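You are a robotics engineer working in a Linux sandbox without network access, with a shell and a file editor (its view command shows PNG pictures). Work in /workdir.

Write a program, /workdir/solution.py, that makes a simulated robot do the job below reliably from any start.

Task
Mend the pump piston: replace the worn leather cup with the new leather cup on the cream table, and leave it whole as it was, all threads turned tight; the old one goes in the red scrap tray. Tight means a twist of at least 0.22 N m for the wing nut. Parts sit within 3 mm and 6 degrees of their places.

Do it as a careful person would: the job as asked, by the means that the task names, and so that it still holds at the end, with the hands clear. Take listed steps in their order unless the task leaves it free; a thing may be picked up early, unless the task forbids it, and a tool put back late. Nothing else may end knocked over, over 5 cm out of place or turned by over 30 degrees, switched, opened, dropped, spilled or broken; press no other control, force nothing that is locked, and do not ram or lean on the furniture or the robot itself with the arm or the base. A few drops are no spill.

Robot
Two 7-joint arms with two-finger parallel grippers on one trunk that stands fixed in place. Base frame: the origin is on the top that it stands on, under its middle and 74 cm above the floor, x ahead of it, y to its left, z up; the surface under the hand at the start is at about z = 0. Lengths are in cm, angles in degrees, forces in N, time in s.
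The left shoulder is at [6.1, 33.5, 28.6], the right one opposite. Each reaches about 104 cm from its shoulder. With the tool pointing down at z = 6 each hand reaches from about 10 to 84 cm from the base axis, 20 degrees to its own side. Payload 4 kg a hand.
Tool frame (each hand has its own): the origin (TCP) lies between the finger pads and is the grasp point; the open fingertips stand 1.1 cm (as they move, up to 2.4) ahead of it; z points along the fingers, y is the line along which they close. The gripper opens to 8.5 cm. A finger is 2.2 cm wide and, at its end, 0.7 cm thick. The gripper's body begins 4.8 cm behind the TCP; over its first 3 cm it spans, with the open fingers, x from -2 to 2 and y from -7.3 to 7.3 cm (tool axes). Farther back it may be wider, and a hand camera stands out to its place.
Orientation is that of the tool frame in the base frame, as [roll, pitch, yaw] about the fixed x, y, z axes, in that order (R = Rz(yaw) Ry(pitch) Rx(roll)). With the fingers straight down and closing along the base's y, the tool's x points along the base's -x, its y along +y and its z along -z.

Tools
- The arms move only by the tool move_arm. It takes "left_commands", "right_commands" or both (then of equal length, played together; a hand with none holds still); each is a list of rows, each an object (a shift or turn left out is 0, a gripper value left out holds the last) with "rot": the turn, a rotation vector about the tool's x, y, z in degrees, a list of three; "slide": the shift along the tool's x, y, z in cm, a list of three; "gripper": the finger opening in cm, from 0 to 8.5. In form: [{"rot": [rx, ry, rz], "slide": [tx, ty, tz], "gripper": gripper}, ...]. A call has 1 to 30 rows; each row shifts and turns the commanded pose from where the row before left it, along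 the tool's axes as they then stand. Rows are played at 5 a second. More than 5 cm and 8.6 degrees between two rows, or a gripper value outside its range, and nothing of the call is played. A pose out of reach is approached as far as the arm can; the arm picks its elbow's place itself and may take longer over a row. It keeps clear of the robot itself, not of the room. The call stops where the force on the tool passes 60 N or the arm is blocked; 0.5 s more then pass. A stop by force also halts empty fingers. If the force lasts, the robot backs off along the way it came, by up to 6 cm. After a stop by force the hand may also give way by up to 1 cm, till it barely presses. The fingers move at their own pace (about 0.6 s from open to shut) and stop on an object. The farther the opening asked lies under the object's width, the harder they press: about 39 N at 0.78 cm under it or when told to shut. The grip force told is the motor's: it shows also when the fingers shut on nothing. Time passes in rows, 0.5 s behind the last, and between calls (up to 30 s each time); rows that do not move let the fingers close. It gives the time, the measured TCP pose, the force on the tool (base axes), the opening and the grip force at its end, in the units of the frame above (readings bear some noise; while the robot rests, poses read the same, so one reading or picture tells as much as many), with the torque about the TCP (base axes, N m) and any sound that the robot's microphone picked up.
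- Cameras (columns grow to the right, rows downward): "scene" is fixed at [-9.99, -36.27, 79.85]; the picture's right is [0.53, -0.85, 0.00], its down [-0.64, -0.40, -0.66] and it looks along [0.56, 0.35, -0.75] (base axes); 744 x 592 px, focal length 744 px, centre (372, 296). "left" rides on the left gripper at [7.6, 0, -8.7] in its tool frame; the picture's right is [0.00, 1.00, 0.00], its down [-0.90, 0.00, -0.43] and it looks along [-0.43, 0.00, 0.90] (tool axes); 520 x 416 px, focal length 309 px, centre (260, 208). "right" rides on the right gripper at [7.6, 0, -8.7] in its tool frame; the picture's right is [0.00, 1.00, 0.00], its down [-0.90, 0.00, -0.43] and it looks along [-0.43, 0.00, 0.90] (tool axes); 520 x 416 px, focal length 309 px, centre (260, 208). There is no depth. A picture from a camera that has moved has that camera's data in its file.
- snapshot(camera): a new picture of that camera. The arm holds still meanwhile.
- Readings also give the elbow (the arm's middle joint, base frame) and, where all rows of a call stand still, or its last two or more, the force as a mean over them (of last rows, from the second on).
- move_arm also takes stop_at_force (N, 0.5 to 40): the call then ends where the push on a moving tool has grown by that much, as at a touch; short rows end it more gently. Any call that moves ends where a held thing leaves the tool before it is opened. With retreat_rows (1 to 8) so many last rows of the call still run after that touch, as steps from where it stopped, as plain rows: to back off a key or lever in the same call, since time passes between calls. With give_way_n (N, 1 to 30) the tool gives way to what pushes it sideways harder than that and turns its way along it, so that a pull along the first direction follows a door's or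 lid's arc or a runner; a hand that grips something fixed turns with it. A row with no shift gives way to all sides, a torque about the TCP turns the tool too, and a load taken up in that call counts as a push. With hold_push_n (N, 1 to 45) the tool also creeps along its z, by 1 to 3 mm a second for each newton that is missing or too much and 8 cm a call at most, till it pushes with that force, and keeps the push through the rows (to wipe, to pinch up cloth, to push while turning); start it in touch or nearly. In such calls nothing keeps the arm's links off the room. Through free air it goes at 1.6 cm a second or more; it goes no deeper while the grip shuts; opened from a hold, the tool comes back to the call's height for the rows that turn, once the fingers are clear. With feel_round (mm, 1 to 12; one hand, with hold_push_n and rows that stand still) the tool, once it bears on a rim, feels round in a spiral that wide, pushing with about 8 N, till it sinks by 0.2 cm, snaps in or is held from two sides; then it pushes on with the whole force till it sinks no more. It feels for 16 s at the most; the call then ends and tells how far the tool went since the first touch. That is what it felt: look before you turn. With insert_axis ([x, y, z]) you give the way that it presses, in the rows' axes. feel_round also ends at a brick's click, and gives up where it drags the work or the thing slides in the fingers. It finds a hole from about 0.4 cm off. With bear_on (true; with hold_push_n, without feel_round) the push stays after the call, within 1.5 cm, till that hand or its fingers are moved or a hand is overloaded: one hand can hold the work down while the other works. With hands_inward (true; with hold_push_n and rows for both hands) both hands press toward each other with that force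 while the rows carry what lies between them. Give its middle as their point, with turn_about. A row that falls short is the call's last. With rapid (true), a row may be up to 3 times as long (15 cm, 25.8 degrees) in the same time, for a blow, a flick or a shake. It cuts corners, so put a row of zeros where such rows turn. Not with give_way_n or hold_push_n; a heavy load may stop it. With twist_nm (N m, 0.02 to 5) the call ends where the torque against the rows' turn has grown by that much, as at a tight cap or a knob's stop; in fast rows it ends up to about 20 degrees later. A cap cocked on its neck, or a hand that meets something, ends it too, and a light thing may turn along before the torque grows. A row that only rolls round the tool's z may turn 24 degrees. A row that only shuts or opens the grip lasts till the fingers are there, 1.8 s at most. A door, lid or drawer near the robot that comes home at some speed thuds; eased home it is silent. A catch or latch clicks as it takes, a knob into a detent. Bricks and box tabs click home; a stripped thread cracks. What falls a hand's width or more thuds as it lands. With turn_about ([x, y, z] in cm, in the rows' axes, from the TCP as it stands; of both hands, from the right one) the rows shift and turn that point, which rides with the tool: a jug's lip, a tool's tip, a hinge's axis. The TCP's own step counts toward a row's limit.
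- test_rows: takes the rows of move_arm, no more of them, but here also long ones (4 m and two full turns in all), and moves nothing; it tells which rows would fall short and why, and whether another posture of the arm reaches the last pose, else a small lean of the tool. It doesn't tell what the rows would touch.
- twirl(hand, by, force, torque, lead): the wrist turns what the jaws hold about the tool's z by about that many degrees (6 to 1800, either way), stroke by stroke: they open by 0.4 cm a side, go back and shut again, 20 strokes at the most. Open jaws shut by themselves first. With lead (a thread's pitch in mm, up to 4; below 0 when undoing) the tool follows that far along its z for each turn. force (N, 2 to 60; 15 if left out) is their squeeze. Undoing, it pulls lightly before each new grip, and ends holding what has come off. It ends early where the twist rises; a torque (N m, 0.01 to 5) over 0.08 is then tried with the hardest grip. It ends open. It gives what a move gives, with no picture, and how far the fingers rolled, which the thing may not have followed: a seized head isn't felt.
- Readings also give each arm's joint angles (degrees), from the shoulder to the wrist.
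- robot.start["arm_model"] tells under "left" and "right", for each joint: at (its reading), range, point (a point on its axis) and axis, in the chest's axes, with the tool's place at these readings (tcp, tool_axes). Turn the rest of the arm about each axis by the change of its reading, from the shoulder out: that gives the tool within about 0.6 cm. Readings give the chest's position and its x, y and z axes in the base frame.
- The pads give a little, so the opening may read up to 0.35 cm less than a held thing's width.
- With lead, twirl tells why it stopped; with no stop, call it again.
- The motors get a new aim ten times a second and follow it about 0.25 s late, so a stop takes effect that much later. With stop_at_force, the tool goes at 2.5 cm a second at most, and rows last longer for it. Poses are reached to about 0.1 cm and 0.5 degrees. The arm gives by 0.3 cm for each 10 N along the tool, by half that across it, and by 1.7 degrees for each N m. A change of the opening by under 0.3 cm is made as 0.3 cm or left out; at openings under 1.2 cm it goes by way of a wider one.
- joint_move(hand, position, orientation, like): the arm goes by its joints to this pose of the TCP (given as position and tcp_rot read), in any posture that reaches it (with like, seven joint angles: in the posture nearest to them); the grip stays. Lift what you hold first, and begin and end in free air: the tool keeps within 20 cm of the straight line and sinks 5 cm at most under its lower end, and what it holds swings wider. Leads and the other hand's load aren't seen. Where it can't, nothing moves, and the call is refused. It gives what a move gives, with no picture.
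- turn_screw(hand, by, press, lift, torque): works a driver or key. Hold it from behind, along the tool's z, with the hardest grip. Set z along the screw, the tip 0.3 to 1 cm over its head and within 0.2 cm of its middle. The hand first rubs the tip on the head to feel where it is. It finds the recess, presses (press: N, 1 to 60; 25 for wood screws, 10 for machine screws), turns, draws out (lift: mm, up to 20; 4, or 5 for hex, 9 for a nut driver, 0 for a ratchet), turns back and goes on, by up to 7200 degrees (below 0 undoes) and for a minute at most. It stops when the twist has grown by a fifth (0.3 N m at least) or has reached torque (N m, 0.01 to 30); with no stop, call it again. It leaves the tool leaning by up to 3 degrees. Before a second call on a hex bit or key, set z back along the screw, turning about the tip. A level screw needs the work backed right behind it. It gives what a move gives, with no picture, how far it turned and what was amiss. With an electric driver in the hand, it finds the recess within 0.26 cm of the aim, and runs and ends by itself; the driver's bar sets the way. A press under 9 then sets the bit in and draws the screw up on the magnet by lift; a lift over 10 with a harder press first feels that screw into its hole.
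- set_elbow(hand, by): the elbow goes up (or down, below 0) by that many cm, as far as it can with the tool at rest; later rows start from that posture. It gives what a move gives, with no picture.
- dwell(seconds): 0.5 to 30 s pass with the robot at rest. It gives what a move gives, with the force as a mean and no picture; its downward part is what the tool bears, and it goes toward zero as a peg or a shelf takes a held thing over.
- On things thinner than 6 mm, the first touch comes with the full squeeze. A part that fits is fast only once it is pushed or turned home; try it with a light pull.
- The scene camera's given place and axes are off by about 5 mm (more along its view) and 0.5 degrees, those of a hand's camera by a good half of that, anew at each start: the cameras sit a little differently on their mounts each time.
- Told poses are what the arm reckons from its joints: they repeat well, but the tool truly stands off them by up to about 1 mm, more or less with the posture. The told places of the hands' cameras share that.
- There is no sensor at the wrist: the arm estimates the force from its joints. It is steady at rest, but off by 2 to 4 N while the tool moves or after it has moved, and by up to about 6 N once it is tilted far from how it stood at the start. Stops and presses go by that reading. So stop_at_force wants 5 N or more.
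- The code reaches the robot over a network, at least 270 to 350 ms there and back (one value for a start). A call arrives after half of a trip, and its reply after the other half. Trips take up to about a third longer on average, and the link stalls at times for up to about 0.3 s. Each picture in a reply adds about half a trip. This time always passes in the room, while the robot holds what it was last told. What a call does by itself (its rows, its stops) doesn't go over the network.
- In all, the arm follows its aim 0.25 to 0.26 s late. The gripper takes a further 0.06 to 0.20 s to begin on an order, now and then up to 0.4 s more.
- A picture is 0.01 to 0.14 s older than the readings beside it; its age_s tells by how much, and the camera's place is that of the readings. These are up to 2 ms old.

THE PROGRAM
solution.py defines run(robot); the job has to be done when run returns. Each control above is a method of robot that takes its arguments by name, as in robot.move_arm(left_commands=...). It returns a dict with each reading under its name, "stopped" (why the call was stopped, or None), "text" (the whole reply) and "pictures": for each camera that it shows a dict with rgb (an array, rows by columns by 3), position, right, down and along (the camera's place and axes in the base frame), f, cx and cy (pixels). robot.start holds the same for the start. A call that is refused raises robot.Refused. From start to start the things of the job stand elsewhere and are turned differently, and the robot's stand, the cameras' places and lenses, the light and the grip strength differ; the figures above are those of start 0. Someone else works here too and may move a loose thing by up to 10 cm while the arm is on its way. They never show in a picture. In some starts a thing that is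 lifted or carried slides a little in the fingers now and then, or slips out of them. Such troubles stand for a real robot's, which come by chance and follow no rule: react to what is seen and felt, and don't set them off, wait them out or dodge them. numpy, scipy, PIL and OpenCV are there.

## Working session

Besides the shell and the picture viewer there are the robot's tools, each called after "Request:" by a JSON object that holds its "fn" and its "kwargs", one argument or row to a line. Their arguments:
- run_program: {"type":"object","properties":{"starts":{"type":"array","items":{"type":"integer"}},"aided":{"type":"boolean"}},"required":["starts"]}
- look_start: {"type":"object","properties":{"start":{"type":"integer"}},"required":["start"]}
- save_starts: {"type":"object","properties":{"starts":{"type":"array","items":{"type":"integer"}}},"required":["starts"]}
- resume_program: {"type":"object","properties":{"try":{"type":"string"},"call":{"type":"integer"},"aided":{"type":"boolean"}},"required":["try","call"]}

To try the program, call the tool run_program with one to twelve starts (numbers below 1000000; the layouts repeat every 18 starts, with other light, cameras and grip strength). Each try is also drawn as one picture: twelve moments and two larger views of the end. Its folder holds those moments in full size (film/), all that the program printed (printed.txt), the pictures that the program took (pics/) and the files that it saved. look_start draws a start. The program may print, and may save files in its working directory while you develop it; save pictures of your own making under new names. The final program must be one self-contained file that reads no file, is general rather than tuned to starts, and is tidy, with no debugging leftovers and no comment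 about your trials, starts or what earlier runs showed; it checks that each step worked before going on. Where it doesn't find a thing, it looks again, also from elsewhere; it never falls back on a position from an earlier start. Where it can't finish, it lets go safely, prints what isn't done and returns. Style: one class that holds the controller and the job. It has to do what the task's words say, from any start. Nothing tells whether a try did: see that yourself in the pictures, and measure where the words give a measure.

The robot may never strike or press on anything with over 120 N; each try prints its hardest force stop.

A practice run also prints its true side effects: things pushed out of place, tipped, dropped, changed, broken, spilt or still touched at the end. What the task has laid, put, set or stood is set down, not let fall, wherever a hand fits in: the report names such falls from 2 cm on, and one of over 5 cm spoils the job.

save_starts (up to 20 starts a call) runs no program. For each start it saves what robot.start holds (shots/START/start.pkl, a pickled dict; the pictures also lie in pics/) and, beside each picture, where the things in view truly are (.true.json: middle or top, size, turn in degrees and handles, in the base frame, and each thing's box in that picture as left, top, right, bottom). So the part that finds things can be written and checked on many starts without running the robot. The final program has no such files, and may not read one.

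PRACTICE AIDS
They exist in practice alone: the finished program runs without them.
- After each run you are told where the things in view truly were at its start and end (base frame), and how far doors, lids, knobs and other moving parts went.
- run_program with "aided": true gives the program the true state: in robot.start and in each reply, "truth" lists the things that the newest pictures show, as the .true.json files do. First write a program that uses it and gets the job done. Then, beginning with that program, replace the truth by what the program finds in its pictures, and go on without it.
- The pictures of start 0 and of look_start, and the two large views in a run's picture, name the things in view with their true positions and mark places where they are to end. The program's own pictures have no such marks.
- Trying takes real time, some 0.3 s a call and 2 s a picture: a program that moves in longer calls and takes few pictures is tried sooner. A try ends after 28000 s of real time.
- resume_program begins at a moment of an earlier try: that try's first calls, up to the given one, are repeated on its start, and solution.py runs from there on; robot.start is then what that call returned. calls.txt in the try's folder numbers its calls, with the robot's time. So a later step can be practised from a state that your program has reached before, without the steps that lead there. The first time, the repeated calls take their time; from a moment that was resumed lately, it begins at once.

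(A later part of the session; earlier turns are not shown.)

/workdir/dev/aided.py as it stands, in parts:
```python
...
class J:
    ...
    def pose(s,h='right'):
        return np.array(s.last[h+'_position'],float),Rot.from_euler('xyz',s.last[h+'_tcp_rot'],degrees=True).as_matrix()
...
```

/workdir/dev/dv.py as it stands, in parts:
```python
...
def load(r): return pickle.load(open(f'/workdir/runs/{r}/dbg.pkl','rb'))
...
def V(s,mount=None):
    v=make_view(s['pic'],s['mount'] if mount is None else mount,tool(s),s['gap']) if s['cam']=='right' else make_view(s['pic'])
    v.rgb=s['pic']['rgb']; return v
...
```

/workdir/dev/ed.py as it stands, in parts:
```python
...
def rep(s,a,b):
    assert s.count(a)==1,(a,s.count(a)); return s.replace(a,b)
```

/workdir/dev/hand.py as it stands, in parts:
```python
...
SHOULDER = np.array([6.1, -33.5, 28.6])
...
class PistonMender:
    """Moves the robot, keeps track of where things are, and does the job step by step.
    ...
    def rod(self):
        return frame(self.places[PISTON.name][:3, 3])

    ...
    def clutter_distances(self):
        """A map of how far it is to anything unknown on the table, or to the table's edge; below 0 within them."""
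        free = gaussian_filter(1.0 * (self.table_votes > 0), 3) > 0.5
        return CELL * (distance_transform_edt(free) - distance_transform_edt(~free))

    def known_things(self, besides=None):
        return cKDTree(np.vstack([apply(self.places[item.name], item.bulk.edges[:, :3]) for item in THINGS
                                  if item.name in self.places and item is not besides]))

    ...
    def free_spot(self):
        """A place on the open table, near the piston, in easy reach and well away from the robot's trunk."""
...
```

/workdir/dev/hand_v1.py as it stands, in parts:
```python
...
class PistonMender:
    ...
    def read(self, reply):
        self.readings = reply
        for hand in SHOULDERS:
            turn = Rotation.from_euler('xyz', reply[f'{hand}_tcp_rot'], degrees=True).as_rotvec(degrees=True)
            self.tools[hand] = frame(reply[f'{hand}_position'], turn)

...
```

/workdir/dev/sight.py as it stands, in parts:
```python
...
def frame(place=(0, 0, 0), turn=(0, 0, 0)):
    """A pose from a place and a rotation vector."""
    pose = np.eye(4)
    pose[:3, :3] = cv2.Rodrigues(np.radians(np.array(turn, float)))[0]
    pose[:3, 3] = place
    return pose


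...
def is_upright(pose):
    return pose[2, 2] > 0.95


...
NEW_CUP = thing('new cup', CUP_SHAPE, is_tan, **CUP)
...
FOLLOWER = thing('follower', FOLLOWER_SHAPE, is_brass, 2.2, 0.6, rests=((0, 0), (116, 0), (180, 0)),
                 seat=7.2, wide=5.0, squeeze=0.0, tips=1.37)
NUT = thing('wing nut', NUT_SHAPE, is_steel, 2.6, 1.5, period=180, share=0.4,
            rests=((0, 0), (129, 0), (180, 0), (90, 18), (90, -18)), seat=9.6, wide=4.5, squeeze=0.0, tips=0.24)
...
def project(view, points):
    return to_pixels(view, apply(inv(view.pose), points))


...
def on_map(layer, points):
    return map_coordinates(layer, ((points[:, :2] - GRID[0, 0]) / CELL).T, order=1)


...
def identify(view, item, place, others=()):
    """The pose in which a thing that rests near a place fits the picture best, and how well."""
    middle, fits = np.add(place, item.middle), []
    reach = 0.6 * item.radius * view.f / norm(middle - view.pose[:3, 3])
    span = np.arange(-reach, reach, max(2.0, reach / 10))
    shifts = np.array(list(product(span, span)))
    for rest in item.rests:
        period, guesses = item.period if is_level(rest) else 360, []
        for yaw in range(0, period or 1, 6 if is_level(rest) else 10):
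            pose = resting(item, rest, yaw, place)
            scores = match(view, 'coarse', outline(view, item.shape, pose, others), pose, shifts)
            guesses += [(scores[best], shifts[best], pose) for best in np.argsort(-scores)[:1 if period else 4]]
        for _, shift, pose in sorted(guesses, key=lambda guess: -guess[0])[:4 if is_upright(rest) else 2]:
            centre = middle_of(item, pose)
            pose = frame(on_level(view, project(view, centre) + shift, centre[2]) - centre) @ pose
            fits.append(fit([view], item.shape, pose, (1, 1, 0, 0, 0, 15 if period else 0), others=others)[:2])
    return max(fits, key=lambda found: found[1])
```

```bash
cd /workdir && sed -n 1,420p dev/hand.py
```

```text
# The hand

SHOULDER = np.array([6.1, -33.5, 28.6])
WRIST = (0, 0, -31)
HIGH, CLEAR = 31.0, 16.5  # heights of the TCP: over all that stands on the table, and over the piston
HOVER = 3.5  # so far over its grasp the fingers pass over a part
OFF_ROD = ROD_TOP + 1.7
TURNING_ROOM = 11.0
ROUND_WINGS = 6.4  # the opening at which the fingers pass round the nut's wings
FAINT, SEEN, SURE = 0.25, 0.3, 0.45  # how well an outline matches a picture
TRIES = 8


def require(condition, trouble):
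    if not condition:
        raise RuntimeError(trouble)


def tool_pose(readings, hand):
    turn = Rotation.from_euler('xyz', readings[f'{hand}_tcp_rot'], degrees=True)
    return frame(readings[f'{hand}_position'], turn.as_rotvec(degrees=True))


def pointing(place, yaw, lean=0):
    """A tool pose with the fingers down, or leaned toward the camera's side."""
    return frame(place, (0, 0, yaw)) @ frame(turn=(0, 180 + lean, 0))


def easy_yaw(pose):
    """The yaw at which the last joint stands near its middle at this place; the camera is then on the far side."""
    x, y, _ = pose[:3, 3] - SHOULDER
    return np.degrees(np.arctan2(y, x)) - 180


def above(pose, height, twist=0, lean=0):
    return pointing((*pose[:2, 3], height), easy_yaw(pose) + twist, lean)


def overlooking(pose):
    """A tool pose that shows a thing from high above."""
    way = (pose[:3, 3] - SHOULDER) * (1, 1, 0)
    return frame(-unit(way) * np.clip(norm(way) - 60, 0, 15)) @ above(pose, HIGH, lean=15)


def backed(tool, by):
    return tool @ frame((0, 0, -by))


def glide(start, goal, step, turn=0):
    """Poses on the straight way from start to goal; turn is the part of the turning that goes about the vertical."""
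    way, lean = goal[:3, 3] - start[:3, 3], turn_of(inv(start) @ frame(turn=(0, 0, -turn)) @ goal)
    count = int(max(norm(way) / step, (abs(turn) + norm(lean)) / 8.4)) + 1
    return [about(frame(start[:3, 3]), frame(way * part, (0, 0, turn * part))) @ start @ frame(turn=lean * part)
            for part in np.linspace(0, 1, count + 1)]


def rows_along(poses, gap=None):
    moves = [inv(a) @ b for a, b in zip(poses, poses[1:])]
    rows = [{'slide': move[:3, 3].tolist(), 'rot': turn_of(move).tolist()} for move in moves] + [{}]
    if gap is not None:
        rows[0]['gripper'] = gap
    return rows


def hand_points(gap):
    """Points on the outside of the fingers, the gripper, its camera, its plug and the wrist, in the tool's frame."""
    tip, inner = fingertips(gap), gap / 2
    finger = np.array([(1.1, inner + 0.8, tip), (1.4, inner + 2.2, tip - 3.3), (2, 6.1 + 0.14 * gap, -4.8),
                       (2.5, 6, -9), (3.4, 3.4, -13), (3.4, 3.4, -36)])
    body = np.array([(2, 0, -4.8), (3.8, 0, -8), (4.7, 0, -14), (4.7, 0, -36)])
    camera = np.array([(6, 1.6, -7), (9.3, 1.6, -7.5), (9.3, 1.6, -11), (8, 4.7, -15)])
    plug = np.array([(-4, 1.6, -7.8), (-6.7, 1.6, -7.8), (-6.7, 1.6, -11)])
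    ridges = [ridge * (1, side, 1) for side in (1, -1)
              for ridge in (finger, finger * (-1, 1, 1), body * (side, 1, 1), camera, plug)]
    return np.vstack([line(a, b)[::3, :3] for ridge in ridges for a, b in zip(ridge, ridge[1:])])


def breadth(item, pose, tool):
    """How wide the jaws must be to span a part."""
    return 2 * abs(apply(inv(tool) @ pose, item.shape.edges[:, :3])[:, 1]).max()


def grasp(item, pose, yaw, lean=0):
    """The tool pose that gets the finger pads as far round a part's axis as what it stands on allows."""
    if is_upright(pose):
        tool = pointing(apply(pose, (0, 0, item.tips + 0.8)), yaw, lean)
        height, width = 0.8, item.squeeze + 0.4
    else:
        tool = pointing(middle_of(item, pose), yaw, lean)
        height, width = tool[2, 3] - foot_of(item, pose) - 0.05, breadth(item, pose, tool)
    slope = abs(tool[2, 0])
    inset = min(1.1, height / (2 * slope + 1e-6))
    return tool @ frame((np.sign(lean) * (1.1 - inset), 0, (inset * slope - height) / tool[2, 2] - fingertips(width)))


def square_yaw(item, pose):
    """The yaw at which the jaws close squarely on a part; with one on its side, the camera is then over its top."""
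    if is_level(pose):
        return yaw_of(pose) + (0 if is_upright(pose) else 90)
    return np.degrees(np.arctan2(pose[1, 2], pose[0, 2])) + 180


def grasp_way(item, pose, turn, lean, worth, swing=0):
    """A way to take a part: the tool's pose and opening, and by how much the hand swings before it lays it down."""
    tool = grasp(item, pose, square_yaw(item, pose) + turn, lean)
    return SimpleNamespace(tool=tool, gap=min(8.5, max(item.wide, breadth(item, pose, tool) + 1.8)),
                           worth=worth, swing=swing)


def grasps(item, pose, lean=0):
    """The ways to take a part. A square one with the given lean is worth most; the others are for tight places."""
    def skew(turn):
        return abs(wrap(turn, 180 if is_upright(pose) else 90)) if item.period or not is_level(pose) else 0

    return [grasp_way(item, pose, turn, slant, -min(skew(turn), 30) / 12 - abs(slant - lean) / 10)
            for turn in range(0, 360, 15) for slant in {lean, -20, 0, 20, 40}]


def rightings(item, pose):
    """The ways to take a fallen part with the hand leaned back, so that a swing forward sets it on its foot."""
    if is_upright(pose):
        return []
    forth = 68 if is_level(pose) else 57
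    back = np.clip(tilt_of(pose) - forth - 22, 0, 42)
    turns = range(0, 360, item.period or 15) if is_level(pose) else [0]
    return [grasp_way(item, pose, turn, -back, 3.5, back + forth) for turn in turns]


class PistonMender:
    """Moves the robot, keeps track of where things are, and does the job step by step.

    Each step checks its own work and raises RuntimeError at a setback; it is then begun again with a fresh look.
    """

    def __init__(self, robot):
        self.robot = robot
        self.readings = robot.start
        self.tool = tool_pose(robot.start, 'right')
        self.camera = inv(self.tool) @ camera_pose(robot.start['pictures']['right'])
        self.mount = np.eye(4)
        self.places = {}
        self.table_votes = np.zeros(GRID.shape[:2])
        self.held = None
        self.in_hand = None
        self.lay_as = None
        self.tried = []
        self.bumps = 0

    @property
    def gap(self):
        return self.readings['right_finger_gap']

    @property
    def twist(self):
        return self.readings['right_moment'][2]

    @property
    def rod(self):
        return frame(self.places[PISTON.name][:3, 3])

    # Moving

    def play(self, rows, hand='right', **options):
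        """Play rows; tells whether they ran to their end."""
        for first in range(0, len(rows), 30):
            self.readings = self.robot.move_arm(**{f'{hand}_commands': rows[first:first + 30]}, **options)
            self.tool = tool_pose(self.readings, 'right')
            if self.readings['stopped']:
                return False
        return True

    def jaws(self, gap):
        self.play([{'gripper': gap}])

    def course(self, goal, step):
        """The straight way to a pose, turning the way round that keeps the last joint within its range."""
        joint = self.readings['right_joint angles'][6]
        yaw = easy_yaw(self.tool) + joint + wrap(yaw_of(self.tool) - easy_yaw(self.tool) - joint)
        return glide(self.tool, goal, step, easy_yaw(goal) + wrap(yaw_of(goal) - easy_yaw(goal)) - yaw)

    def go(self, goal, step=4.0, gap=None, **options):
        return self.play(rows_along(self.course(goal, step), gap), **options)

    def creep(self, goal, force, step=0.5):
        """Go to a pose slowly; tells whether it got there without a touch."""
        return self.go(goal, step, stop_at_force=force)

    def is_at(self, goal, within_cm):
        return norm(self.tool[:3, 3] - goal[:3, 3]) < within_cm

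    def settle(self, goal, within_cm=0.1):
        """Go to a pose and make up for what the arm falls short."""
        for _ in range(3):
            if not self.creep(goal, 12) or self.is_at(goal, within_cm):
                break
        require(self.is_at(goal, 0.5), 'the hand cannot get to its place')

    def stopovers(self, tool, height):
        """The poses by which the hand gets to where it can turn freely: up, away from clutter, fingers down."""
        risen = at_height(tool, height)
        stops = [risen] if tool[2, 3] < height - 0.5 else []
        if height < HIGH - 3:
            shifts = np.linspace(0, self.rod[:2, 3] - tool[:2, 3], 12)
            shift = shifts[np.argmax(on_map(self.clutter_distances(), tool[:2, 3] + shifts).clip(max=TURNING_ROOM))]
            if shift.any():
                risen = frame((*shift, 0)) @ risen
                stops.append(risen)
        return stops + ([pointing(risen[:3, 3], yaw_of(tool))] if tilt_of(tool) < 150 else [])

    def travel(self, goal, gap=None):
        """Go to a pose through the air: rise, cross over and sink gently, unless it is straight ahead or behind."""
        height, offset, legs = max(self.tool[2, 3], goal[2, 3], CLEAR), inv(goal) @ self.tool, [(goal, gap)]
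        if norm(offset[:2, 3]) > 2.5 or norm(turn_of(offset)) > 22:
            legs[:0] = [*product(self.stopovers(self.tool, height), [None]),
                        *product(self.stopovers(goal, height)[::-1], [gap])]
        for leg, fingers in legs:
            guard = dict(step=1.0, stop_at_force=12) if leg[2, 3] < CLEAR - 1 else {}
            if not self.go(leg, gap=fingers, **guard):
                self.play([{}] * 3)
                self.require_hold()
                self.tried.append(goal)
                self.bumps += not guard
                raise RuntimeError('something is in the way of the hand')

    def can_reach(self, goal):
        course = self.course(pointing((*goal[:2, 3], CLEAR), yaw_of(goal)), 8.0)
        rows = rows_along([*course[:-1:3], course[-1], at_height(goal, CLEAR), goal])
        return 'fall short' not in self.robot.test_rows(right_commands=rows)['text']

    def rater(self, besides=None):
        """A function that rates a way by its worth, the room round the hand, the strain on the arm and past tries."""
        clutter, things = self.clutter_distances(), self.known_things(besides)

        def rate(way):
            hand = apply(way.tool, hand_points(way.gap))
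            room = min(things.query(hand, distance_upper_bound=4)[0].min(), 3)
            clashes = sum(solid(apply(inv(self.places[PISTON.name]), hand)).sum() for solid in PISTON.bulk.solids)
            free = on_map(clutter, hand[hand[:, 2] < 24]).min()
            twist = abs(wrap(yaw_of(way.tool) - easy_yaw(way.tool)))
            stretch = abs(norm(apply(way.tool, WRIST) - SHOULDER) - 49)
            tries = sum(norm(offset[:2, 3]) < 3 and norm(turn_of(offset)) < 25
                        for offset in (inv(tool) @ way.tool for tool in self.tried))
            return (way.worth + min(room, free + 1) - 4 * max(0, 1 - room) - clashes - 1.5 * tries
                    - twist / 100 - max(0, twist - 140) / 5 - max(0, stretch - 19) / 2
                    - abs(wrap(yaw_of(way.tool) - yaw_of(self.tool))) / 400)
        return rate

    def choose(self, ways, besides=None):
        """The best of the ways that the arm can reach."""
        ways = sorted(ways, key=self.rater(besides), reverse=True)
        return next((way for way in ways[:40] if self.can_reach(way.tool)), ways[0])

    # Seeing

    def look(self):
        picture = self.robot.snapshot(camera='right')['pictures']['right']
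        self.tool = camera_pose(picture) @ inv(self.camera)
        view = make_view(picture, self.mount, self.tool, self.gap)
        if self.tool[2, 3] > HIGH - 3:
            self.table_votes += on_grid(view, np.where(is_table(*view.tint), 1.0, -0.8), 0)
        return view

    def vote(self, place, radius, votes):
        self.table_votes[norm(GRID - place[:2], axis=2) < radius] = votes

    def note(self, item, pose):
        """Remember where a thing is; what the pictures show round it is then no unknown clutter."""
        self.places[item.name] = pose
        self.vote(middle_of(item, pose), 1.3 * item.radius + 1.5, 20)

    def clutter_distances(self):
        """A map of how far it is to anything unknown on the table, or to the table's edge; below 0 within them."""
        free = gaussian_filter(1.0 * (self.table_votes > 0), 3) > 0.5
        return CELL * (distance_transform_edt(free) - distance_transform_edt(~free))

    def known_things(self, besides=None):
        return cKDTree(np.vstack([apply(self.places[item.name], item.bulk.edges[:, :3]) for item in THINGS
                                  if item.name in self.places and item is not besides]))

    def floor_at(self, place):
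        for item, size, height in ((TRAY, (6.7, 5.2), TRAY_FLOOR), (PISTON, (5.8, 4.0), PLATE_TOP)):
            if item.name in self.places and all(abs(apply(inv(self.places[item.name]), (*place[:2], 0))[:2]) < size):
                return height
        return 0.0

    def free_spot(self):
        """A place on the open table, near the piston, in easy reach and well away from the robot's trunk."""
        spots = np.dstack([GRID, np.zeros(GRID.shape[:2])])[::4, ::4].reshape(-1, 3)
        free = self.clutter_distances()[::4, ::4].ravel()
        worth = (np.minimum(free, self.known_things().query(spots)[0]).clip(max=9) + free.clip(max=16) / 4
                 + norm(spots, axis=1).clip(max=28) / 4 - abs(norm(spots - self.rod[:3, 3], axis=1) - 15) / 5
                 - abs(norm(spots[:, :2] - SHOULDER[:2], axis=1) - 44) / 12)
        return spots[np.argmax(worth)]

    def find(self, view, item):
        """Look for a thing on the table in one picture, first where it was last seen. Gives its pose, or None."""
        others = [(PISTON.bulk, self.places[PISTON.name])] if item is not PISTON else []
        if self.held:
            others.append((self.held.shape, self.tool @ self.in_hand))
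        last = [middle_of(item, self.places[item.name])[:2]] if item.name in self.places else []
        found, best = None, FAINT
        for place in [*last, *blobs(view, item, 5)]:
            if (self.table_votes[norm(GRID - place, axis=2) < item.radius + 5] < 0).mean() > 0.65:
                continue
            floor = 0.0 if item is PISTON or item is TRAY else self.floor_at(place)
            pose, score = identify(view, item, (*place, floor), others)
            if score > best and coloured(view, item, pose, others) > item.share and stands_free(view, item, pose):
                found, best = pose, score
            if best > SURE:
                break
        return found

    def other_views(self):
        """Pictures of the whole table, one by one: the scene camera's, then the hand's from many sides."""
        yield make_view(self.robot.snapshot(camera='scene')['pictures']['scene'])
        centre = self.rod if PISTON.name in self.places else frame((38, -8, 0))
        for x, y in ((0, 0), (16, 0), (0, -18), (-10, 0), (0, 16)):
            for twist in (120, 0, -120):
                self.travel(above(frame((x, y, 0)) @ centre, HIGH, twist))
                yield self.look()

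    def search(self, item, views=()):
        """Find a thing in the pictures at hand, or else look for it everywhere."""
        self.places.pop(item.name, None)
        for view in chain(views, self.other_views()):
            pose = self.find(view, item)
            if pose is not None:
                self.places[item.name] = pose
                return
        raise RuntimeError(f'the {item.name} is nowhere to be seen')

    def locate(self, item, closer=lambda pose: []):
        """Come down over a thing look by look, till it lies still where it is expected. Gives its pose.

        closer gives the tool poses to look from, after the one high above the thing.
        """
        level = 1
        for _ in range(3 * TRIES):
            if item.name not in self.places:
                self.search(item)
                level = 0
            expected = self.places[item.name]
            stances = [overlooking(expected), *closer(expected)]
            level = min(level, len(stances) - 1)
            self.travel(stances[level])
            pose = self.find(self.look(), item)
            if pose is None:
                if level == 0:
                    del self.places[item.name]
                level = max(level - 1, 0)
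                continue
            self.note(item, pose)
            if shift_of(item, pose, expected) < stances[level][2, 3] / 20:
                level += 1
            if level == len(stances):
                return pose
        raise RuntimeError(f'the {item.name} cannot be made out')

    def on_rod(self, item):
        """Look at the piston from above. Gives the part's pose if it is the topmost on the rod, else None."""
        others = [(BARE_PISTON, self.places[PISTON.name])]
        rises = np.arange(0, ROD_TOP - item.seat + 0.2, 0.2)
        starts = list(product(rises, range(0, 180, 6))) if item.period else rises[:, None]
        for twist in (0, 70):
            self.travel(above(self.rod, CLEAR + 1, twist), item.wide)
            view = self.look()
            pose, score, _ = fit([view], item.shape, at_height(self.rod, item.seat), (0, 0, 3, 0, 0, 2 * item.period),
                                 others=others, starts=starts)
            if score > SEEN and coloured(view, item, pose, others) > item.share:
                return pose
        return None

    def measure_grip(self):
        """Measure how the held part sits between the fingers; tells whether it was seen there."""
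        self.require_hold()
        item, view = self.held, self.look()
        squash = np.diag([1, self.gap / (2 * item.radius) if item.squeeze else 1, 1, 1])
        starts = product(np.arange(-0.9, 1, 0.15), (0,), np.arange(-0.6, 0.7, 0.3), range(-15, 16, 5),
                         *([range(-40, 41, 10)] if item.period else []))
        pose, score, _ = fit([view], item.shape, self.tool @ squash @ self.in_hand,
                             (0.2, 0.1, 0.1, 0, 1.5, 15 if item.period else 0),
                             self.tool @ frame(middle_of(item, self.in_hand)), starts=list(starts))
        if score > SEEN:
            self.in_hand = inv(self.tool @ squash) @ pose
        return score > SEEN

    # Handling loose parts

    def held_foot(self):
        return foot_of(self.held, self.tool @ self.in_hand)

    def is_empty(self):
        return self.held is None or self.gap < self.held.squeeze + 0.2

    def require_hold(self):
        if self.held and self.is_empty():
            raise RuntimeError(f'the {self.held.name} is not between the fingers')

    def grip(self, item, pose):
        self.jaws(item.squeeze)
        self.held, self.lay_as, self.in_hand = item, pose, inv(self.tool) @ pose
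        self.in_hand[1, 3] -= middle_of(item, self.in_hand)[1]
        self.places.pop(item.name, None)
        self.require_hold()

    def forget_hold(self):
        if self.held:
            self.places[self.held.name] = self.tool @ self.in_hand
        self.held = None

    def release(self):
        self.forget_hold()
        self.jaws(min(8.5, self.gap + 1.6))

    def pick(self, item, ways):
        """Take a part from the table in the best of the ways for its pose."""
        def approach(way, pose):
            return [backed(way.tool, (way.tool[2, 3] - CLEAR) / way.tool[2, 2]),
```

```bash
cd /workdir && sed -n 418,730p dev/hand.py; cat dev/debug.py; cat dev/resume.py dev/toss.py dev/cases.py dev/rep.py dev/ed.py dev/lg.sh dev/dv.py
```

```text
        """Take a part from the table in the best of the ways for its pose."""
        def approach(way, pose):
            return [backed(way.tool, (way.tool[2, 3] - CLEAR) / way.tool[2, 2]),
                    backed(way.tool, HOVER if is_upright(pose) else 5)]

        self.jaws(item.wide)
        pose = self.locate(item, lambda pose: approach(self.choose(ways(pose), item), pose))
        way = self.choose(ways(pose), item)
        self.tried.append(way.tool)
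        if way.gap > self.gap + 0.3 or norm(turn_of(inv(way.tool) @ self.tool)) > 5:
            self.travel(approach(way, pose)[-1], way.gap)
        self.creep(way.tool, 8)
        require(self.is_at(way.tool, 1.2 if way.worth else 0.5), f'the fingers cannot get round the {item.name}')
        seen = self.find(self.look(), item)
        require(seen is None or shift_of(item, seen, pose) < 0.8, f'the {item.name} has moved')
        self.grip(item, pose)
        self.lay_as = about(way.tool, frame(turn=(0, way.swing, 0))) @ pose
        self.go(lifted(backed(self.tool, 1.5), 1), 1.0)
        self.require_hold()

    def set_down(self, pose):
        """Lower the held part till it or the hand touches, let go and look at it."""
        item, tool = self.held, pose @ inv(self.in_hand)
        tool = lifted(tool, max(0, -apply(tool, hand_points(self.gap))[:, 2].min()))
        self.creep(lifted(tool, 0.7), 10)
        self.creep(lifted(tool, -0.6), 6, 0.15)
        self.require_hold()
        if not self.is_at(tool, 1.0):
            self.vote(tool[:3, 3], 4, -20)
            raise RuntimeError(f'something is in the way under the {item.name}')
        self.release()
        self.go(at_height(self.tool, 11))
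        seen = self.find(self.look(), item)
        self.note(item, self.locate(item) if seen is None else seen)

    def lay(self, place):
        """Set the held part down at a place. One that will lie on its side is turned so that it can be righted."""
        item, rate, ways = self.held, self.rater(), []
        for yaw in range(0, 360, 15):
            pose = resting(item, self.lay_as, yaw, place)
            worth = max(map(rate, rightings(item, pose))) if tilt_of(pose) > 80 and item is not WORN_CUP else 0
            ways.append(SimpleNamespace(tool=pose @ inv(self.in_hand), gap=self.gap + 1.6, worth=worth, pose=pose))
        way = self.choose(ways)
        self.travel(lifted(way.tool, 4))
        self.measure_grip()
        self.set_down(way.pose)
        if not is_upright(self.places[item.name]):
            self.tried.append(way.tool)

    def is_held_squarely(self):
        skew = wrap(yaw_of(self.in_hand), 180) if self.held.period else 0
        return self.in_hand[2, 2] < -0.96 and abs(skew) < 12

    # Working on the rod

    def turn_nut(self, angle, **options):
        """Turn the hand about the rod as the thread leads; above 0 undoes."""
        parts = np.linspace(0, angle, int(abs(angle) / 8.4) + 2)
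        return self.play(rows_along([about(self.rod, frame((0, 0, THREAD_PITCH * part / 360), (0, 0, part))) @ self.tool
                                     for part in parts]), **options)

    def nut_grasp(self, height, yaw):
        return grasp(NUT, at_height(self.rod, height), yaw)

    def regrip_nut(self, height, yaw):
        """Let go of the nut, turn back round its wings and take it again."""
        self.jaws(ROUND_WINGS)
        self.settle(self.nut_grasp(height, yaw), 0.15)
        self.jaws(NUT.squeeze)
        require(self.gap > 1.5, 'the fingers have missed the wing nut')

    def nut_is_free(self):
        """Pull lightly: a nut that is still on the thread holds the hand down."""
        before = self.tool[2, 3]
        self.play([{'slide': [0, 0, -0.1]}] * 3)
        free = self.tool[2, 3] - before > 0.09
        if not free:
            self.play([{'slide': [0, 0, 0.3]}])
        return free

    def unscrew(self, pose):
        """Undo the nut by half turns till it comes off the thread, and keep hold of it."""
        first = easy_yaw(pose) - 90
        yaw, height = first + wrap(yaw_of(pose) - first, 180), pose[2, 3]
        self.travel(lifted(self.nut_grasp(height, yaw), 3), ROUND_WINGS)
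        self.creep(self.nut_grasp(height, yaw), 10)
        for _ in range(24):
            self.regrip_nut(height, yaw)
            stroke = min(180, first + 200 - yaw)
            self.turn_nut(stroke)
            height = min(height + THREAD_PITCH * stroke / 360, ROD_TOP)
            if self.nut_is_free():
                self.grip(NUT, self.tool @ inv(self.nut_grasp(0, 0)) @ self.rod)
                return
            yaw += stroke - 180
        raise RuntimeError('the wing nut does not come off')

    def take_off(self, item, pose, lean):
        """Take a part off the rod."""
        if item is NUT:
            self.unscrew(pose)
        else:
            pose = at_height(pose, item.seat) if pose[2, 3] < item.seat + 0.3 else pose
            tool = grasp(item, pose, easy_yaw(pose), lean)
            self.travel(at_height(tool, 15))
            self.settle(tool)
            self.grip(item, pose)
        self.lay_as = np.eye(4)
        self.creep(lifted(self.tool, OFF_ROD - self.held_foot()), 15)
        self.require_hold()
        require(self.held_foot() > ROD_TOP + 1, f'the {item.name} sticks on the rod')

    def aim_at_rod(self, twist):
        """Hold the part upright just over the rod. Gives its pose there."""
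        yaw = easy_yaw(self.rod) + twist + yaw_of(self.tool @ self.in_hand) - yaw_of(self.tool)
        self.travel(at_height(self.rod, OFF_ROD) @ frame(turn=(0, 0, yaw)) @ inv(self.in_hand))
        require(self.measure_grip(), f'the {self.held.name} cannot be made out between the fingers')
        pose = at_height(self.rod, ROD_TOP + 0.5) @ frame(turn=(0, 0, yaw_of(self.tool @ self.in_hand)))
        self.settle(pose @ inv(self.in_hand), 0.08)
        return pose

    def slide_on(self):
        """Slide the held part down the rod to its seat, feeling round where it catches."""
        item, pose = self.held, self.aim_at_rod(0)
        self.creep(at_height(pose, item.seat - 0.5) @ inv(self.in_hand), 6, 0.15)
        for _ in range(3):
            self.require_hold()
            if self.held_foot() > item.seat + 0.2:
                self.play([{}] * 5, hold_push_n=6, feel_round=5, insert_axis=(-self.tool[2, :3]).tolist())
        require(self.held_foot() < item.seat + 0.5, f'the {item.name} does not go down the rod')
        self.release()

    def pull_tight(self, idle):
        """Turn on in small steps while the nut resists; tells whether it bore well over the twist that is asked."""
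        for step in range(36):
            self.turn_nut(-2)
            loaded = self.twist
            if loaded - idle > 0.45:
                self.jaws(ROUND_WINGS)
                if loaded - self.twist > 0.4:
                    return True
                self.jaws(NUT.squeeze)
            elif step >= 6 and loaded - idle < 0.2:
                break
        return False

    def screw_on(self):
        """Start the held nut on the thread, run it down by half turns and pull it tight."""
        pose = self.aim_at_rod(90)
        self.creep(at_height(pose, ROD_TOP - 0.6) @ inv(self.in_hand), 6, 0.1)
        self.require_hold()
        wings, easy, height = yaw_of(pose) - yaw_of(self.tool), easy_yaw(pose), ROD_TOP
        self.turn_nut(-180)
        idle = [self.twist]
        require(not self.nut_is_free(), 'the wing nut has not caught the thread')
        self.require_hold()
        self.forget_hold()
        yaw = easy + 90 + wrap(yaw_of(self.tool) + wings - easy - 90, 180)
        for _ in range(20):
            height = max(height - THREAD_PITCH / 2, NUT.seat)
            self.regrip_nut(height, yaw)
            for _ in range(6):
                left = wrap(yaw_of(self.tool) - easy) + 90
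                if left < 4:
                    break
                if self.turn_nut(-left, twist_nm=0.4):
                    idle.append(self.twist)
                elif self.pull_tight(np.median(idle)):
                    return
            yaw = yaw_of(self.tool) + 180
        raise RuntimeError('the wing nut does not come tight')

    # The steps of the job

    def park_left_hand(self):
        start, parked = tool_pose(self.readings, 'left'), pointing((36, 20, 70), -25, -35)
        self.play(rows_along(glide(start, parked, 4.0), gap=2.0), 'left')
        require(self.readings['left_position'][2] > 55, 'the left hand is not out of the way')

    def survey(self):
        """Find the piston, correct the hand camera by it, map the free table and find the tray and the new cup."""
        self.mount = np.eye(4)
        self.search(PISTON, [make_view(self.robot.start['pictures']['scene'])])
        self.locate(PISTON)
        views = []
        for height, twists in ((HIGH, range(-150, 151, 60)), (ROD_TOP + 3, (90, 0, -90))):
            for twist in twists:
                self.travel(above(self.rod, height, twist), 8.5)
                views.append(self.look())
        starts = [(x, y, 0, 0, 0, 0, 0, 0, 0) for x, y in product(np.arange(-0.6, 0.7, 0.2), repeat=2)]
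        pose, score, self.mount = fit(views[1:6:3] + views[6:], WHOLE_PISTON, self.places[PISTON.name],
                                      (1, 1, 0, 0, 0, 3, 0.3, 0.3, 0.3, 0.4, 0.4, 0.4), starts=starts)
        require(score > SEEN, 'the piston cannot be measured')
        self.note(PISTON, pose)
        for item in (WORN_CUP, FOLLOWER, NUT):
            self.places[item.name] = at_height(pose, item.seat)
        for view in views:
            view.pose = view.pose @ self.mount
        for item in (TRAY, NEW_CUP):
            self.search(item, views)
            self.locate(item)

    def seek_on_rod(self, item):
        """The part's pose on the rod, or None if it is not there."""
        last = self.places.get(item.name, self.rod)
        return self.on_rod(item) if norm(last[:2, 3] - self.rod[:2, 3]) < 4 else None

    def fetch(self, item, on_rod, lean=0):
        """Take a part from the rod if it is there, else from the table."""
        if on_rod is not None:
            self.take_off(item, on_rod, lean)
        elif item is WORN_CUP:
            self.pick(item, lambda pose: grasps(item, pose, lean))
        else:
            self.pick(item, lambda pose: grasps(item, pose) + rightings(item, pose))

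    def set_aside(self, item):
        on_rod = self.seek_on_rod(item)
        if on_rod is None:
            self.locate(item)
        else:
            self.fetch(item, on_rod)
            self.measure_grip()
            self.lay(self.free_spot())

    def is_scrapped(self):
        self.locate(TRAY)
        return self.floor_at(middle_of(WORN_CUP, self.locate(WORN_CUP))) == TRAY_FLOOR

    def scrap(self):
        """Lay the worn cup in the tray. The hand leans to reach a tray that stands far off."""
        lean = np.clip(1.3 * (norm(self.places[TRAY.name][:2, 3] - SHOULDER[:2]) - 64), 0, 30)
        self.fetch(WORN_CUP, self.seek_on_rod(WORN_CUP), lean)
        self.measure_grip()
        tray = self.locate(TRAY, lambda pose: [at_height(overlooking(pose), CLEAR)])
        self.lay(apply(tray, (0, 0, TRAY_FLOOR)))
        require(self.is_scrapped(), 'the worn cup does not lie in the tray')

    def check_tray(self):
        if not self.is_scrapped():
            self.scrap()

    def fetch_squarely(self, item, on_rod):
        """Get a part upright into the hand. One that has fallen over or lies in a tight place is laid anew first."""
        for _ in range(TRIES):
            self.fetch(item, on_rod)
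            if self.is_held_squarely():
                self.measure_grip()
                return
            self.lay(self.free_spot())
            on_rod = None
        raise RuntimeError(f'the {item.name} cannot be stood up')

    def refit(self, item):
        def is_seated(pose):
            return pose is not None and pose[2, 3] < item.seat + 0.3

        on_rod = self.seek_on_rod(item)
        if is_seated(on_rod) and item is not NUT:
            return
        self.fetch_squarely(item, on_rod)
        if item is NUT:
            self.screw_on()
        else:
            self.slide_on()
        require(is_seated(self.on_rod(item)), f'the {item.name} is not seen on its seat')

    def let_go(self):
        """Set down what the hand holds, on the open table if it can, open the fingers and lift them clear."""
        if not self.is_empty() and self.creep(at_height(self.tool, CLEAR), 15):
            with suppress(RuntimeError):
                self.lay(self.free_spot())
        if not self.is_empty():
            self.creep(at_height(self.tool, 0), 6, 0.3)
        self.release()
        self.creep(at_height(self.tool, max(self.tool[2, 3], CLEAR)), 15)

    def attempt(self, step, *parts):
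        """Do a step, again after a setback; tells whether it is done."""
        for _ in range(TRIES):
            try:
                step(*parts)
                return True
            except (RuntimeError, self.robot.Refused) as trouble:
                print(f'Setback: {trouble}.')
            self.let_go()
            if self.bumps > 1:
                break
        return False

    def mend(self):
        steps = [('park the left hand', self.park_left_hand),
                 ('find the parts', self.survey),
                 ('take off the wing nut', self.set_aside, NUT),
                 ('take off the follower', self.set_aside, FOLLOWER),
                 ('lay the worn cup in the tray', self.scrap),
                 ('fit the new cup', self.refit, NEW_CUP),
                 ('fit the follower', self.refit, FOLLOWER),
                 ('screw the wing nut tight', self.refit, NUT),
                 ('check the tray again', self.check_tray)]
        while steps and self.attempt(*steps[0][1:]):
            del steps[0]
        self.go(at_height(self.tool, HIGH))
        print(f'Not done: {", ".join(step[0] for step in steps)}.' if steps else
              'The piston is mended and the worn cup lies in the tray.')


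def run(robot):
    PistonMender(robot).mend()


# ---- development logging (not part of the final program)
import pickle as _pickle, time as _time, traceback as _tb
_LOG=open('log.txt','w'); _S=SimpleNamespace(depth=0,n=0,shots=[],truth={},me=None)
def _f(x):
    if isinstance(x,SimpleNamespace): return getattr(x,'name','view') if not hasattr(x,'tool') else f'way{_f(x.tool)} g{x.gap:.1f} w{x.worth:.1f} s{getattr(x,"swing",0):.0f}'
    if isinstance(x,np.ndarray) and x.shape==(4,4): return f'<{x[0,3]:.2f},{x[1,3]:.2f},{x[2,3]:.2f} y{yaw_of(x):.0f} t{tilt_of(x):.1f}>'
    if isinstance(x,np.ndarray): return str(np.round(x,2).tolist()) if x.size<8 else 'arr'
    if isinstance(x,(tuple,list)): return '('+','.join(map(_f,x[:6]))+')'
    if isinstance(x,(float,np.floating)): return f'{x:.2f}'
    return 'fn' if callable(x) else str(x)
def _log(*a): print(' '*_S.depth+' '.join(map(str,a)),file=_LOG,flush=True)
def _wrap(name,fn,pre=True):
    def w(*a,**k):
        b=[x for x in a if not isinstance(x,PistonMender)]
        if pre: _log('>',name,*map(_f,b))
        _S.depth+=1
        try: r=fn(*a,**k)
        except RuntimeError as e:
            if not hasattr(e,'seen'): e.seen=1; _log('!!',e)
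            raise
        finally: _S.depth-=1
        if not pre or r is not None: _log('=',name,*([] if pre else [_f(x) for x in b[1:3]]),'->',_f(r))
        return r
    return w
class _Robot:
    def __init__(s,r): s.r=r; s.start=r.start; s.Refused=r.Refused
    def __getattr__(s,n):
        def call(**k):
            o=getattr(s.r,n)(**k); _S.n+=1
            if n=='test_rows' and 'short' in o['text']: _log(f'#{_S.n} test',o['text'][22:130])
            for t in o.get('truth',[]):
                if 'centre' in t and not (t['name']=='leather cup' and abs(t['centre'][2]-5)<.15 and t['tilt']<3):
                    old=_S.truth.get(t['name']); _S.truth[t['name']]=t
                    if n=='snapshot' and t['name'] not in('leaflet','piston spacer') and getattr(_S,'shown',{}).get(t['name'])!=(t['centre'],t['yaw'],t['tilt']):
                        _log('  T',t['name'],t['centre'],'y',t['yaw'],'t',t['tilt']); _S.shown={**getattr(_S,'shown',{}),t['name']:(t['centre'],t['yaw'],t['tilt'])}
            if n=='snapshot':
                m=_S.me; _S.shots.append(dict(n=_S.n,cam=k['camera'],pic=dict(o['pictures'][k['camera']]),gap=m.gap,mount=m.mount,camera=m.camera,places=dict(m.places),held=m.held and m.held.name,in_hand=m.in_hand,truth=dict(_S.truth)))
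                _log(f'#{_S.n} snap',k['camera'])
            elif 'right_position' in o:
                h='left' if 'left_commands' in k else 'right'; rows=k.get(h+'_commands',[])
                ex=[l[:110] for l in o['text'].split('\n') if not l.startswith(('left_','right_','time','chest')) and 'joints allow' not in l]
                R=Rotation.from_euler('xyz',o[h+'_tcp_rot'],degrees=True).as_matrix()
                _log(f'#{_S.n}',n if n!='move_arm' else f'{h[0]}{len(rows)}',o['time'],o[h+'_position'],f'y{yaw_of(R):.0f} l{180-tilt_of(R):.0f}','F',o[h+'_wrist_force'],'Mz',o[h+'_moment'][2],'g',o[h+'_finger_gap'],o[h+'_gripper_force'],'j7',o[h+'_joint angles'][6],'el',[round(x) for x in o[h+'_elbow']],*[f'{a}={b}' for a,b in k.items() if 'commands' not in a and a!='insert_axis'],ex or '')
            return o
        return call
for _n in 'search locate on_rod measure_grip grip pick lay set_down unscrew take_off aim_at_rod slide_on pull_tight screw_on survey set_aside scrap refit let_go nut_is_free stand_up find is_scrapped'.split():
    if hasattr(PistonMender,_n): setattr(PistonMender,_n,_wrap(_n,getattr(PistonMender,_n)))
_fit=fit
def fit(*a,**k):
    r=_fit(*a,**k)
    if 'starts' in k: _log('= fit',_f(r),'in tool',_f(inv(_S.me.tool)@r[0]) if _S.me.held else '')
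    return r
PistonMender.choose=_wrap('choose',PistonMender.choose,False) if 0 else (lambda f: lambda s,*a: (lambda r: (_log('= choose',_f(r)),r)[1])(f(s,*a)))(PistonMender.choose)
identify=_wrap('identify',identify,False); coloured=_wrap('coloured',coloured,False)
def _main(m): m.mend()
def run(robot):
    m=_S.me=PistonMender(_Robot(robot))
    try: _main(m)
    except Exception: _log(_tb.format_exc()); print(_tb.format_exc()[-100:])
    finally: _pickle.dump(dict(shots=_S.shots,votes=m.table_votes,places=m.places),open('dbg.pkl','wb'))

def _resumed(robot,name,n):
    d=_pickle.load(open(f'/workdir/runs/{name}/dbg.pkl','rb')); s=[s for s in d['shots'] if s['n']<=n+2][-1]
    robot.start={**robot.start,'pictures':{'right':s['pic']}}
    m=PistonMender(robot); m.camera,m.mount,m.places,m.table_votes=s['camera'],s['mount'],dict(s['places']),d['votes']
    return m
def run(robot):
    m=_S.me=_resumed(_Robot(robot),*_FROM)
    try: _main(m)
    except Exception: _log(_tb.format_exc()); print(_tb.format_exc()[-100:])
    finally: _pickle.dump(dict(shots=_S.shots,votes=m.table_votes,places=m.places),open('dbg.pkl','wb'))

def _toss(m,item,dist,ang,back,forth,z,twist=70):
    """drop a part at a place (dist, angle from the piston's long axis), turned over by back+forth"""
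    def ways(pose): return [grasp_way(item,pose,t,-back,0) for t in ((90,270) if item is NUT and back else (0,180) if item is NUT else range(0,360,30))]
    if m.held and back: m.lay(m.free_spot())
    if not m.held: m.pick(item,ways)
    P=apply(m.places['piston'],(dist*np.cos(np.radians(ang)),dist*np.sin(np.radians(ang)),z))
    c=[SimpleNamespace(tool=frame(P-apply(pointing((0,0,0),y,forth),middle_of(item,m.in_hand)))@pointing((0,0,0),y,forth),gap=8,worth=0) for y in range(0,360,15)]
    m.travel(m.choose(c).tool); m.jaws(8.5); m.forget_hold(); m.go(at_height(m.tool,17))
def _case(m,item,*a):
    _log('@@ case',item.name,a)
    try: _toss(m,item,*a)
    except RuntimeError as e: _log('@@ toss failed',e); m.let_go()
    n=_S.n; _log('@@ tossed',n); m.bumps=0
    ok=m.attempt(lambda: m.fetch_squarely(item,m.seek_on_rod(item))); _log('@@ result',ok,_S.n-n,'calls')
"""compact report of toss cases"""
import sys,re,glob
for r in glob.glob(f'/workdir/runs/{sys.argv[1]}_start*'):
    on=False; n=0; last=None; name=''
    for l in open(r+'/log.txt'):
        t=l.strip(); m=re.match(r'#(\d+)',t)
        if m: n=int(m[1])
        if t.startswith('@@ case'): name=t.split()[2]; on=False; last=None
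        if t.startswith('@@ tossed'): on=True; continue
        if t.startswith('@@'): print(t); continue
        if t.startswith(('Traceback','  File')) or 'Error' in t: print(t)
        if not on: continue
        if t.startswith('= choose'): ch=t[9:]
        if t.startswith('T ') and {'new':'T leather','wing':'T wing','follower':'T brass','worn':'T worn'}[name] in t:
            T=re.sub(r'T [a-z ]*','',t,count=1)
        if t.startswith('> grip'): print(f'  #{n} T',T,'| est',t[t.index('<'):],'|',ch)
        if t.startswith(('!!','> search')): print(f'  #{n}',t[:70])
        if 'passed' in t or 'blocked' in t or '60 N' in t: print('  ',t[:60],t[t.rindex('['):][:90])
"""compact report of runs: rep.py 014"""
import sys,glob,re,numpy as np
for r in sorted(glob.glob(f'/workdir/runs/{sys.argv[1]}_start*'),key=lambda r:int(r.split('start')[-1])):
    L=open(r+'/log.txt').read().split('\n'); print('==',r.split('/')[-1])
    n=0; out=[]; grips=[]; rods=[]; pulls=[]; z=None; T=None; tool=None; tight=[]; intight=False
    for i,l in enumerate(L):
        t=l.strip()
        m=re.match(r'#(\d+) \S+ ([\d.]+) \[([^\]]*)\] y(\S+)',t)
        if m:
            n=int(m[1]); p=np.array(eval(m[3])); 
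            if L[i-1].strip().startswith('> nut_is_free'): pulls.append(round(p[2]-tool[2],2))
            tool=p
            if intight: tight.append(re.search(r'Mz (\S+)',t)[1])
            if 'out of reach' in t or 'blocked' in t or '60 N' in t or 'left the tool' in t: out.append(f'#{n} '+t[t.rindex('['):][:130])
        if t.startswith('> pull_tight'): intight=True; tight.append('|idle'+t.split()[-1])
        if t.startswith('= pull_tight'): intight=False
        if t.startswith('!!'): out.append(f'#{n} {t}')
        if t.startswith(('> stand_up','Traceback')): out.append(f'#{n} {t}')
        if t.startswith('> search') and n>45: out.append(f'#{n} {t}')
        if t.startswith('= fit') and 'in tool <' in t:
            m=re.match(r'= fit \(<([^ ]*) y\S+ t(\S+)>,([\d.-]+),.*in tool <([^ ]*)',t); grips.append(m[3]+'/'+m[4].split(',')[1])
        elif t.startswith('= fit'):
            m=re.match(r'= fit \(<([^ ]*) y\S+ t(\S+)>,([\d.-]+),(<.*>)\)',t); rods.append((m[1]+' '+m[4] if not rods else m[1].split(',')[2])+'/'+m[3])
    print('  rod',*rods); print('  grip',*grips); print('  pulls',*pulls,' tight',*tight,' feel',sum('feel_round' in l for l in L))
    for o in out: print('   ',o)
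def sub(s,a,b,new):
    i=s.index(a); j=s.index(b,i) if b else len(s)
    return s[:i]+new+s[j:]
def rep(s,a,b):
    assert s.count(a)==1,(a,s.count(a)); return s.replace(a,b)
#!/bin/bash
# lg.sh run from to
awk -v a=$2 -v b=$3 '{ if (match($0,/#[0-9]+ /)) n=substr($0,RSTART+1,RLENGTH-2)+0; if (n>=a && n<=b) print }' /workdir/runs/$1/log.txt | sed -e 's/^ *//' -e 's/ el \[[^]]*\]//' -e 's/stop_at_force=/s/' -e 's/ Mz [^ ]*//' -e 's/,<0.00,0.00,0.00 y-0 t0.0>//' -e 's/right hand out of reach, approached as far as the arm can/OOR/' -e 's/(right hand): the force on the tool changed by as much as was asked.*/touch/' -e 's/; the commanded pose.*//' -e 's/, /,/g' | grep -v -e "^= coloured" -e "^> find" -e "^= find" -e "snap right" -e "measure_grip" | cut -c1-${4:-170}
"""offline helpers for dbg.pkl of the real program"""
import sys,pickle,glob,time,cv2,numpy as np
exec(open('/workdir/dev/sight.py').read()); exec(open('/workdir/dev/hand.py').read())
NAMES={'wing nut':NUT,'brass follower':FOLLOWER,'worn leather cup':WORN_CUP,'leather cup':NEW_CUP,'red scrap tray':TRAY}
def load(r): return pickle.load(open(f'/workdir/runs/{r}/dbg.pkl','rb'))
def shot(d,n): return [s for s in d['shots'] if s['n']==n][0]
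def tool(s): return camera_pose(s['pic'])@inv(s['camera'])
def V(s,mount=None):
    v=make_view(s['pic'],s['mount'] if mount is None else mount,tool(s),s['gap']) if s['cam']=='right' else make_view(s['pic'])
    v.rgb=s['pic']['rgb']; return v
def draw(view,items,P,h,out=400,mask=True):
    u,v=project(view,np.array(P,float)); r=h*view.f/((np.array(P)-view.pose[:3,3])@view.pose[:3,2]); k=out/2/r
    rgb=view.rgb.copy()
    if mask: rgb[view.clear==0]=rgb[view.clear==0]*.6+np.array([0,0,90])
    im=cv2.warpAffine(rgb,np.array([[k,0,out/2-u*k],[0,k,out/2-v*k]]),(out,out),flags=cv2.INTER_CUBIC)
    for i,(sh,po) in enumerate(items):
        pts=outline(view,sh,po,[x for j,x in enumerate(items) if j!=i])[0][:,:3]
        for q in (project(view,apply(po,pts))-[u,v])*k+out/2: cv2.circle(im,tuple(int(x) for x in np.round(q*4)),3,(0,255,255),-1,cv2.LINE_AA,2)
    return im
def save(ims,cols=4,path='/tmp/a.png'):
    ims=list(ims)+[np.zeros_like(ims[0])]*(-len(ims)%cols)
    cv2.imwrite(path,np.vstack([np.hstack(ims[i:i+cols]) for i in range(0,len(ims),cols)])[...,::-1])
def F(x): return f'<{x[0,3]:.2f},{x[1,3]:.2f},{x[2,3]:.2f} y{yaw_of(x):.0f} t{tilt_of(x):.1f}>'
```

```bash
cd /workdir && cp dev/hand.py dev/hand_v3.py && cp dev/sight.py dev/sight_v3.py && cat > /tmp/t1.py <<'EOF'
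exec(open('/workdir/dev/dv.py').read())
import os,copy
from multiprocessing import Pool
def job(r):
    d=load(r); out=[]
    for s in d['shots']:
        if s['cam']!='right' or s['held']: continue
        t=s['truth'].get('leather cup')
        if t is None or t['centre'][2]>2 : continue
        P=np.array(t['centre']); v=V(s)
        px=project(v,P)
        if not(30<px[0]<490 and 30<px[1]<386) or not v.clear[int(px[1]),int(px[0])]: continue
        if 'new cup' not in s['places']: continue
        sc=[]
        for rest in NEW_CUP.rests:
            it=copy.copy(NEW_CUP); it.rests=[rest]
            sc.append(identify(v,it,(*P[:2],0))[1])
        out.append((round(norm(P-v.pose[:3,3])),t['tilt'],round(sc[0],2),round(sc[0]-sc[1],2)))
    return out
rs=[r.split('/')[-1] for r in glob.glob('/workdir/runs/02[1]_start*')+glob.glob('/workdir/runs/01[678]_start*')]
with Pool(8) as p: res=sum(p.map(job,rs),[])
res=np.array([r for r in res if r[2]>.25])
for a,b in ((0,17),(17,24),(24,32),(32,40),(40,46),(46,70)):
    m=res[(res[:,0]>=a)&(res[:,0]<b)]
    if len(m): print(a,b,len(m),'score',np.percentile(m[:,2],[0,10,50]).round(2),'diff',np.percentile(m[:,3],[0,5,25,50,100]).round(2))
EOF
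nproc; time python /tmp/t1.py
```

```text
2
0 17 31 score [0.62 0.64 0.68] diff [0.12 0.17 0.22 0.23 0.35]
17 24 4 score [0.65 0.66 0.68] diff [0.   0.03 0.16 0.22 0.25]
24 32 32 score [0.47 0.55 0.61] diff [-0.01  0.04  0.08  0.11  0.21]
32 40 17 score [0.54 0.55 0.56] diff [0.04 0.04 0.05 0.07 0.13]
40 46 21 score [0.47 0.5  0.54] diff [-0.04 -0.04 -0.02 -0.01  0.12]
46 70 2 score [0.54 0.54 0.55] diff [0.06 0.06 0.06 0.06 0.06]
real	0m22.630s
user	0m41.955s
sys	0m1.625s
```

```bash
cd /workdir && cat > /tmp/e.py <<'EOF'
exec(open('/workdir/dev/ed.py').read())
s=open('/workdir/dev/sight.py').read()
s=rep(s,'''    """The pose in which a thing that rests near a place fits the picture best, and how well."""
    middle, fits = np.add(place, item.middle), []
    reach = 0.6 * item.radius * view.f / norm(middle - view.pose[:3, 3])
''','''    """The pose in which a thing that rests near a place fits the picture best, and how well.

    From afar the ways of lying look much alike, so standing is then favoured.
    """
    distance, fits = norm(place + item.middle - view.pose[:3, 3]), []
    reach = 0.6 * item.radius * view.f / distance
''')
s=rep(s,"return max(fits, key=lambda found: found[1])","return max(fits, key=lambda found: found[1] + 0.06 * (distance > 30 and is_upright(found[0])))")
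open('/workdir/dev/sight.py','w').write(s)
s=open('/workdir/dev/hand.py').read()
s=rep(s,'''        worth = (np.minimum(free''','''        stretch = abs(norm(spots[:, :2] - SHOULDER[:2], axis=1) - 44)
        worth = (np.minimum(free''')
s=rep(s,"- abs(norm(spots[:, :2] - SHOULDER[:2], axis=1) - 44) / 12)","- stretch / 12 - (stretch - 18).clip(min=0) / 2)")
open('/workdir/dev/hand.py','w').write(s)
EOF
python /tmp/e.py; cat > /tmp/t2.py <<'EOF'
exec(open('/workdir/dev/dv.py').read())
seen={}
for r in sorted(glob.glob('/workdir/runs/01[4-8]_start*')+glob.glob('/workdir/runs/021_start*')):
    seen[int(r.split('start')[-1])]=r.split('/')[-1]
for k,r in sorted(seen.items()):
    try: d=load(r)
    except Exception as e: print(r,e); continue
    m=PistonMender.__new__(PistonMender); m.table_votes=d['votes']
    s=[s for s in d['shots'] if s['held']=='wing nut'][0]
    m.places=dict(s['places']); out=[]
    for item in (NUT,FOLLOWER,FOLLOWER):
        p=m.free_spot(); out.append(f"{p[:2]} free {on_map(m.clutter_distances(),p[None])[0]:.0f} known {m.known_things().query(p)[0]:.0f} sh {norm(p[:2]-SHOULDER[:2]):.0f}")
        m.places[item.name]=frame(p)
    print(r,m.rod[:2,3].round(),*out,sep=' | ')
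EOF
python /tmp/t2.py
```

```text
Traceback (most recent call last):
  File "/tmp/t2.py", line 9, in <module>
    s=[s for s in d['shots'] if s['held']=='wing nut'][0]
      ~~~~~~~~~~~~~~~~~~~~~~~~~~~~~~~~~~~~~~~~~~~~~~~~^^^
IndexError: list index out of range
```

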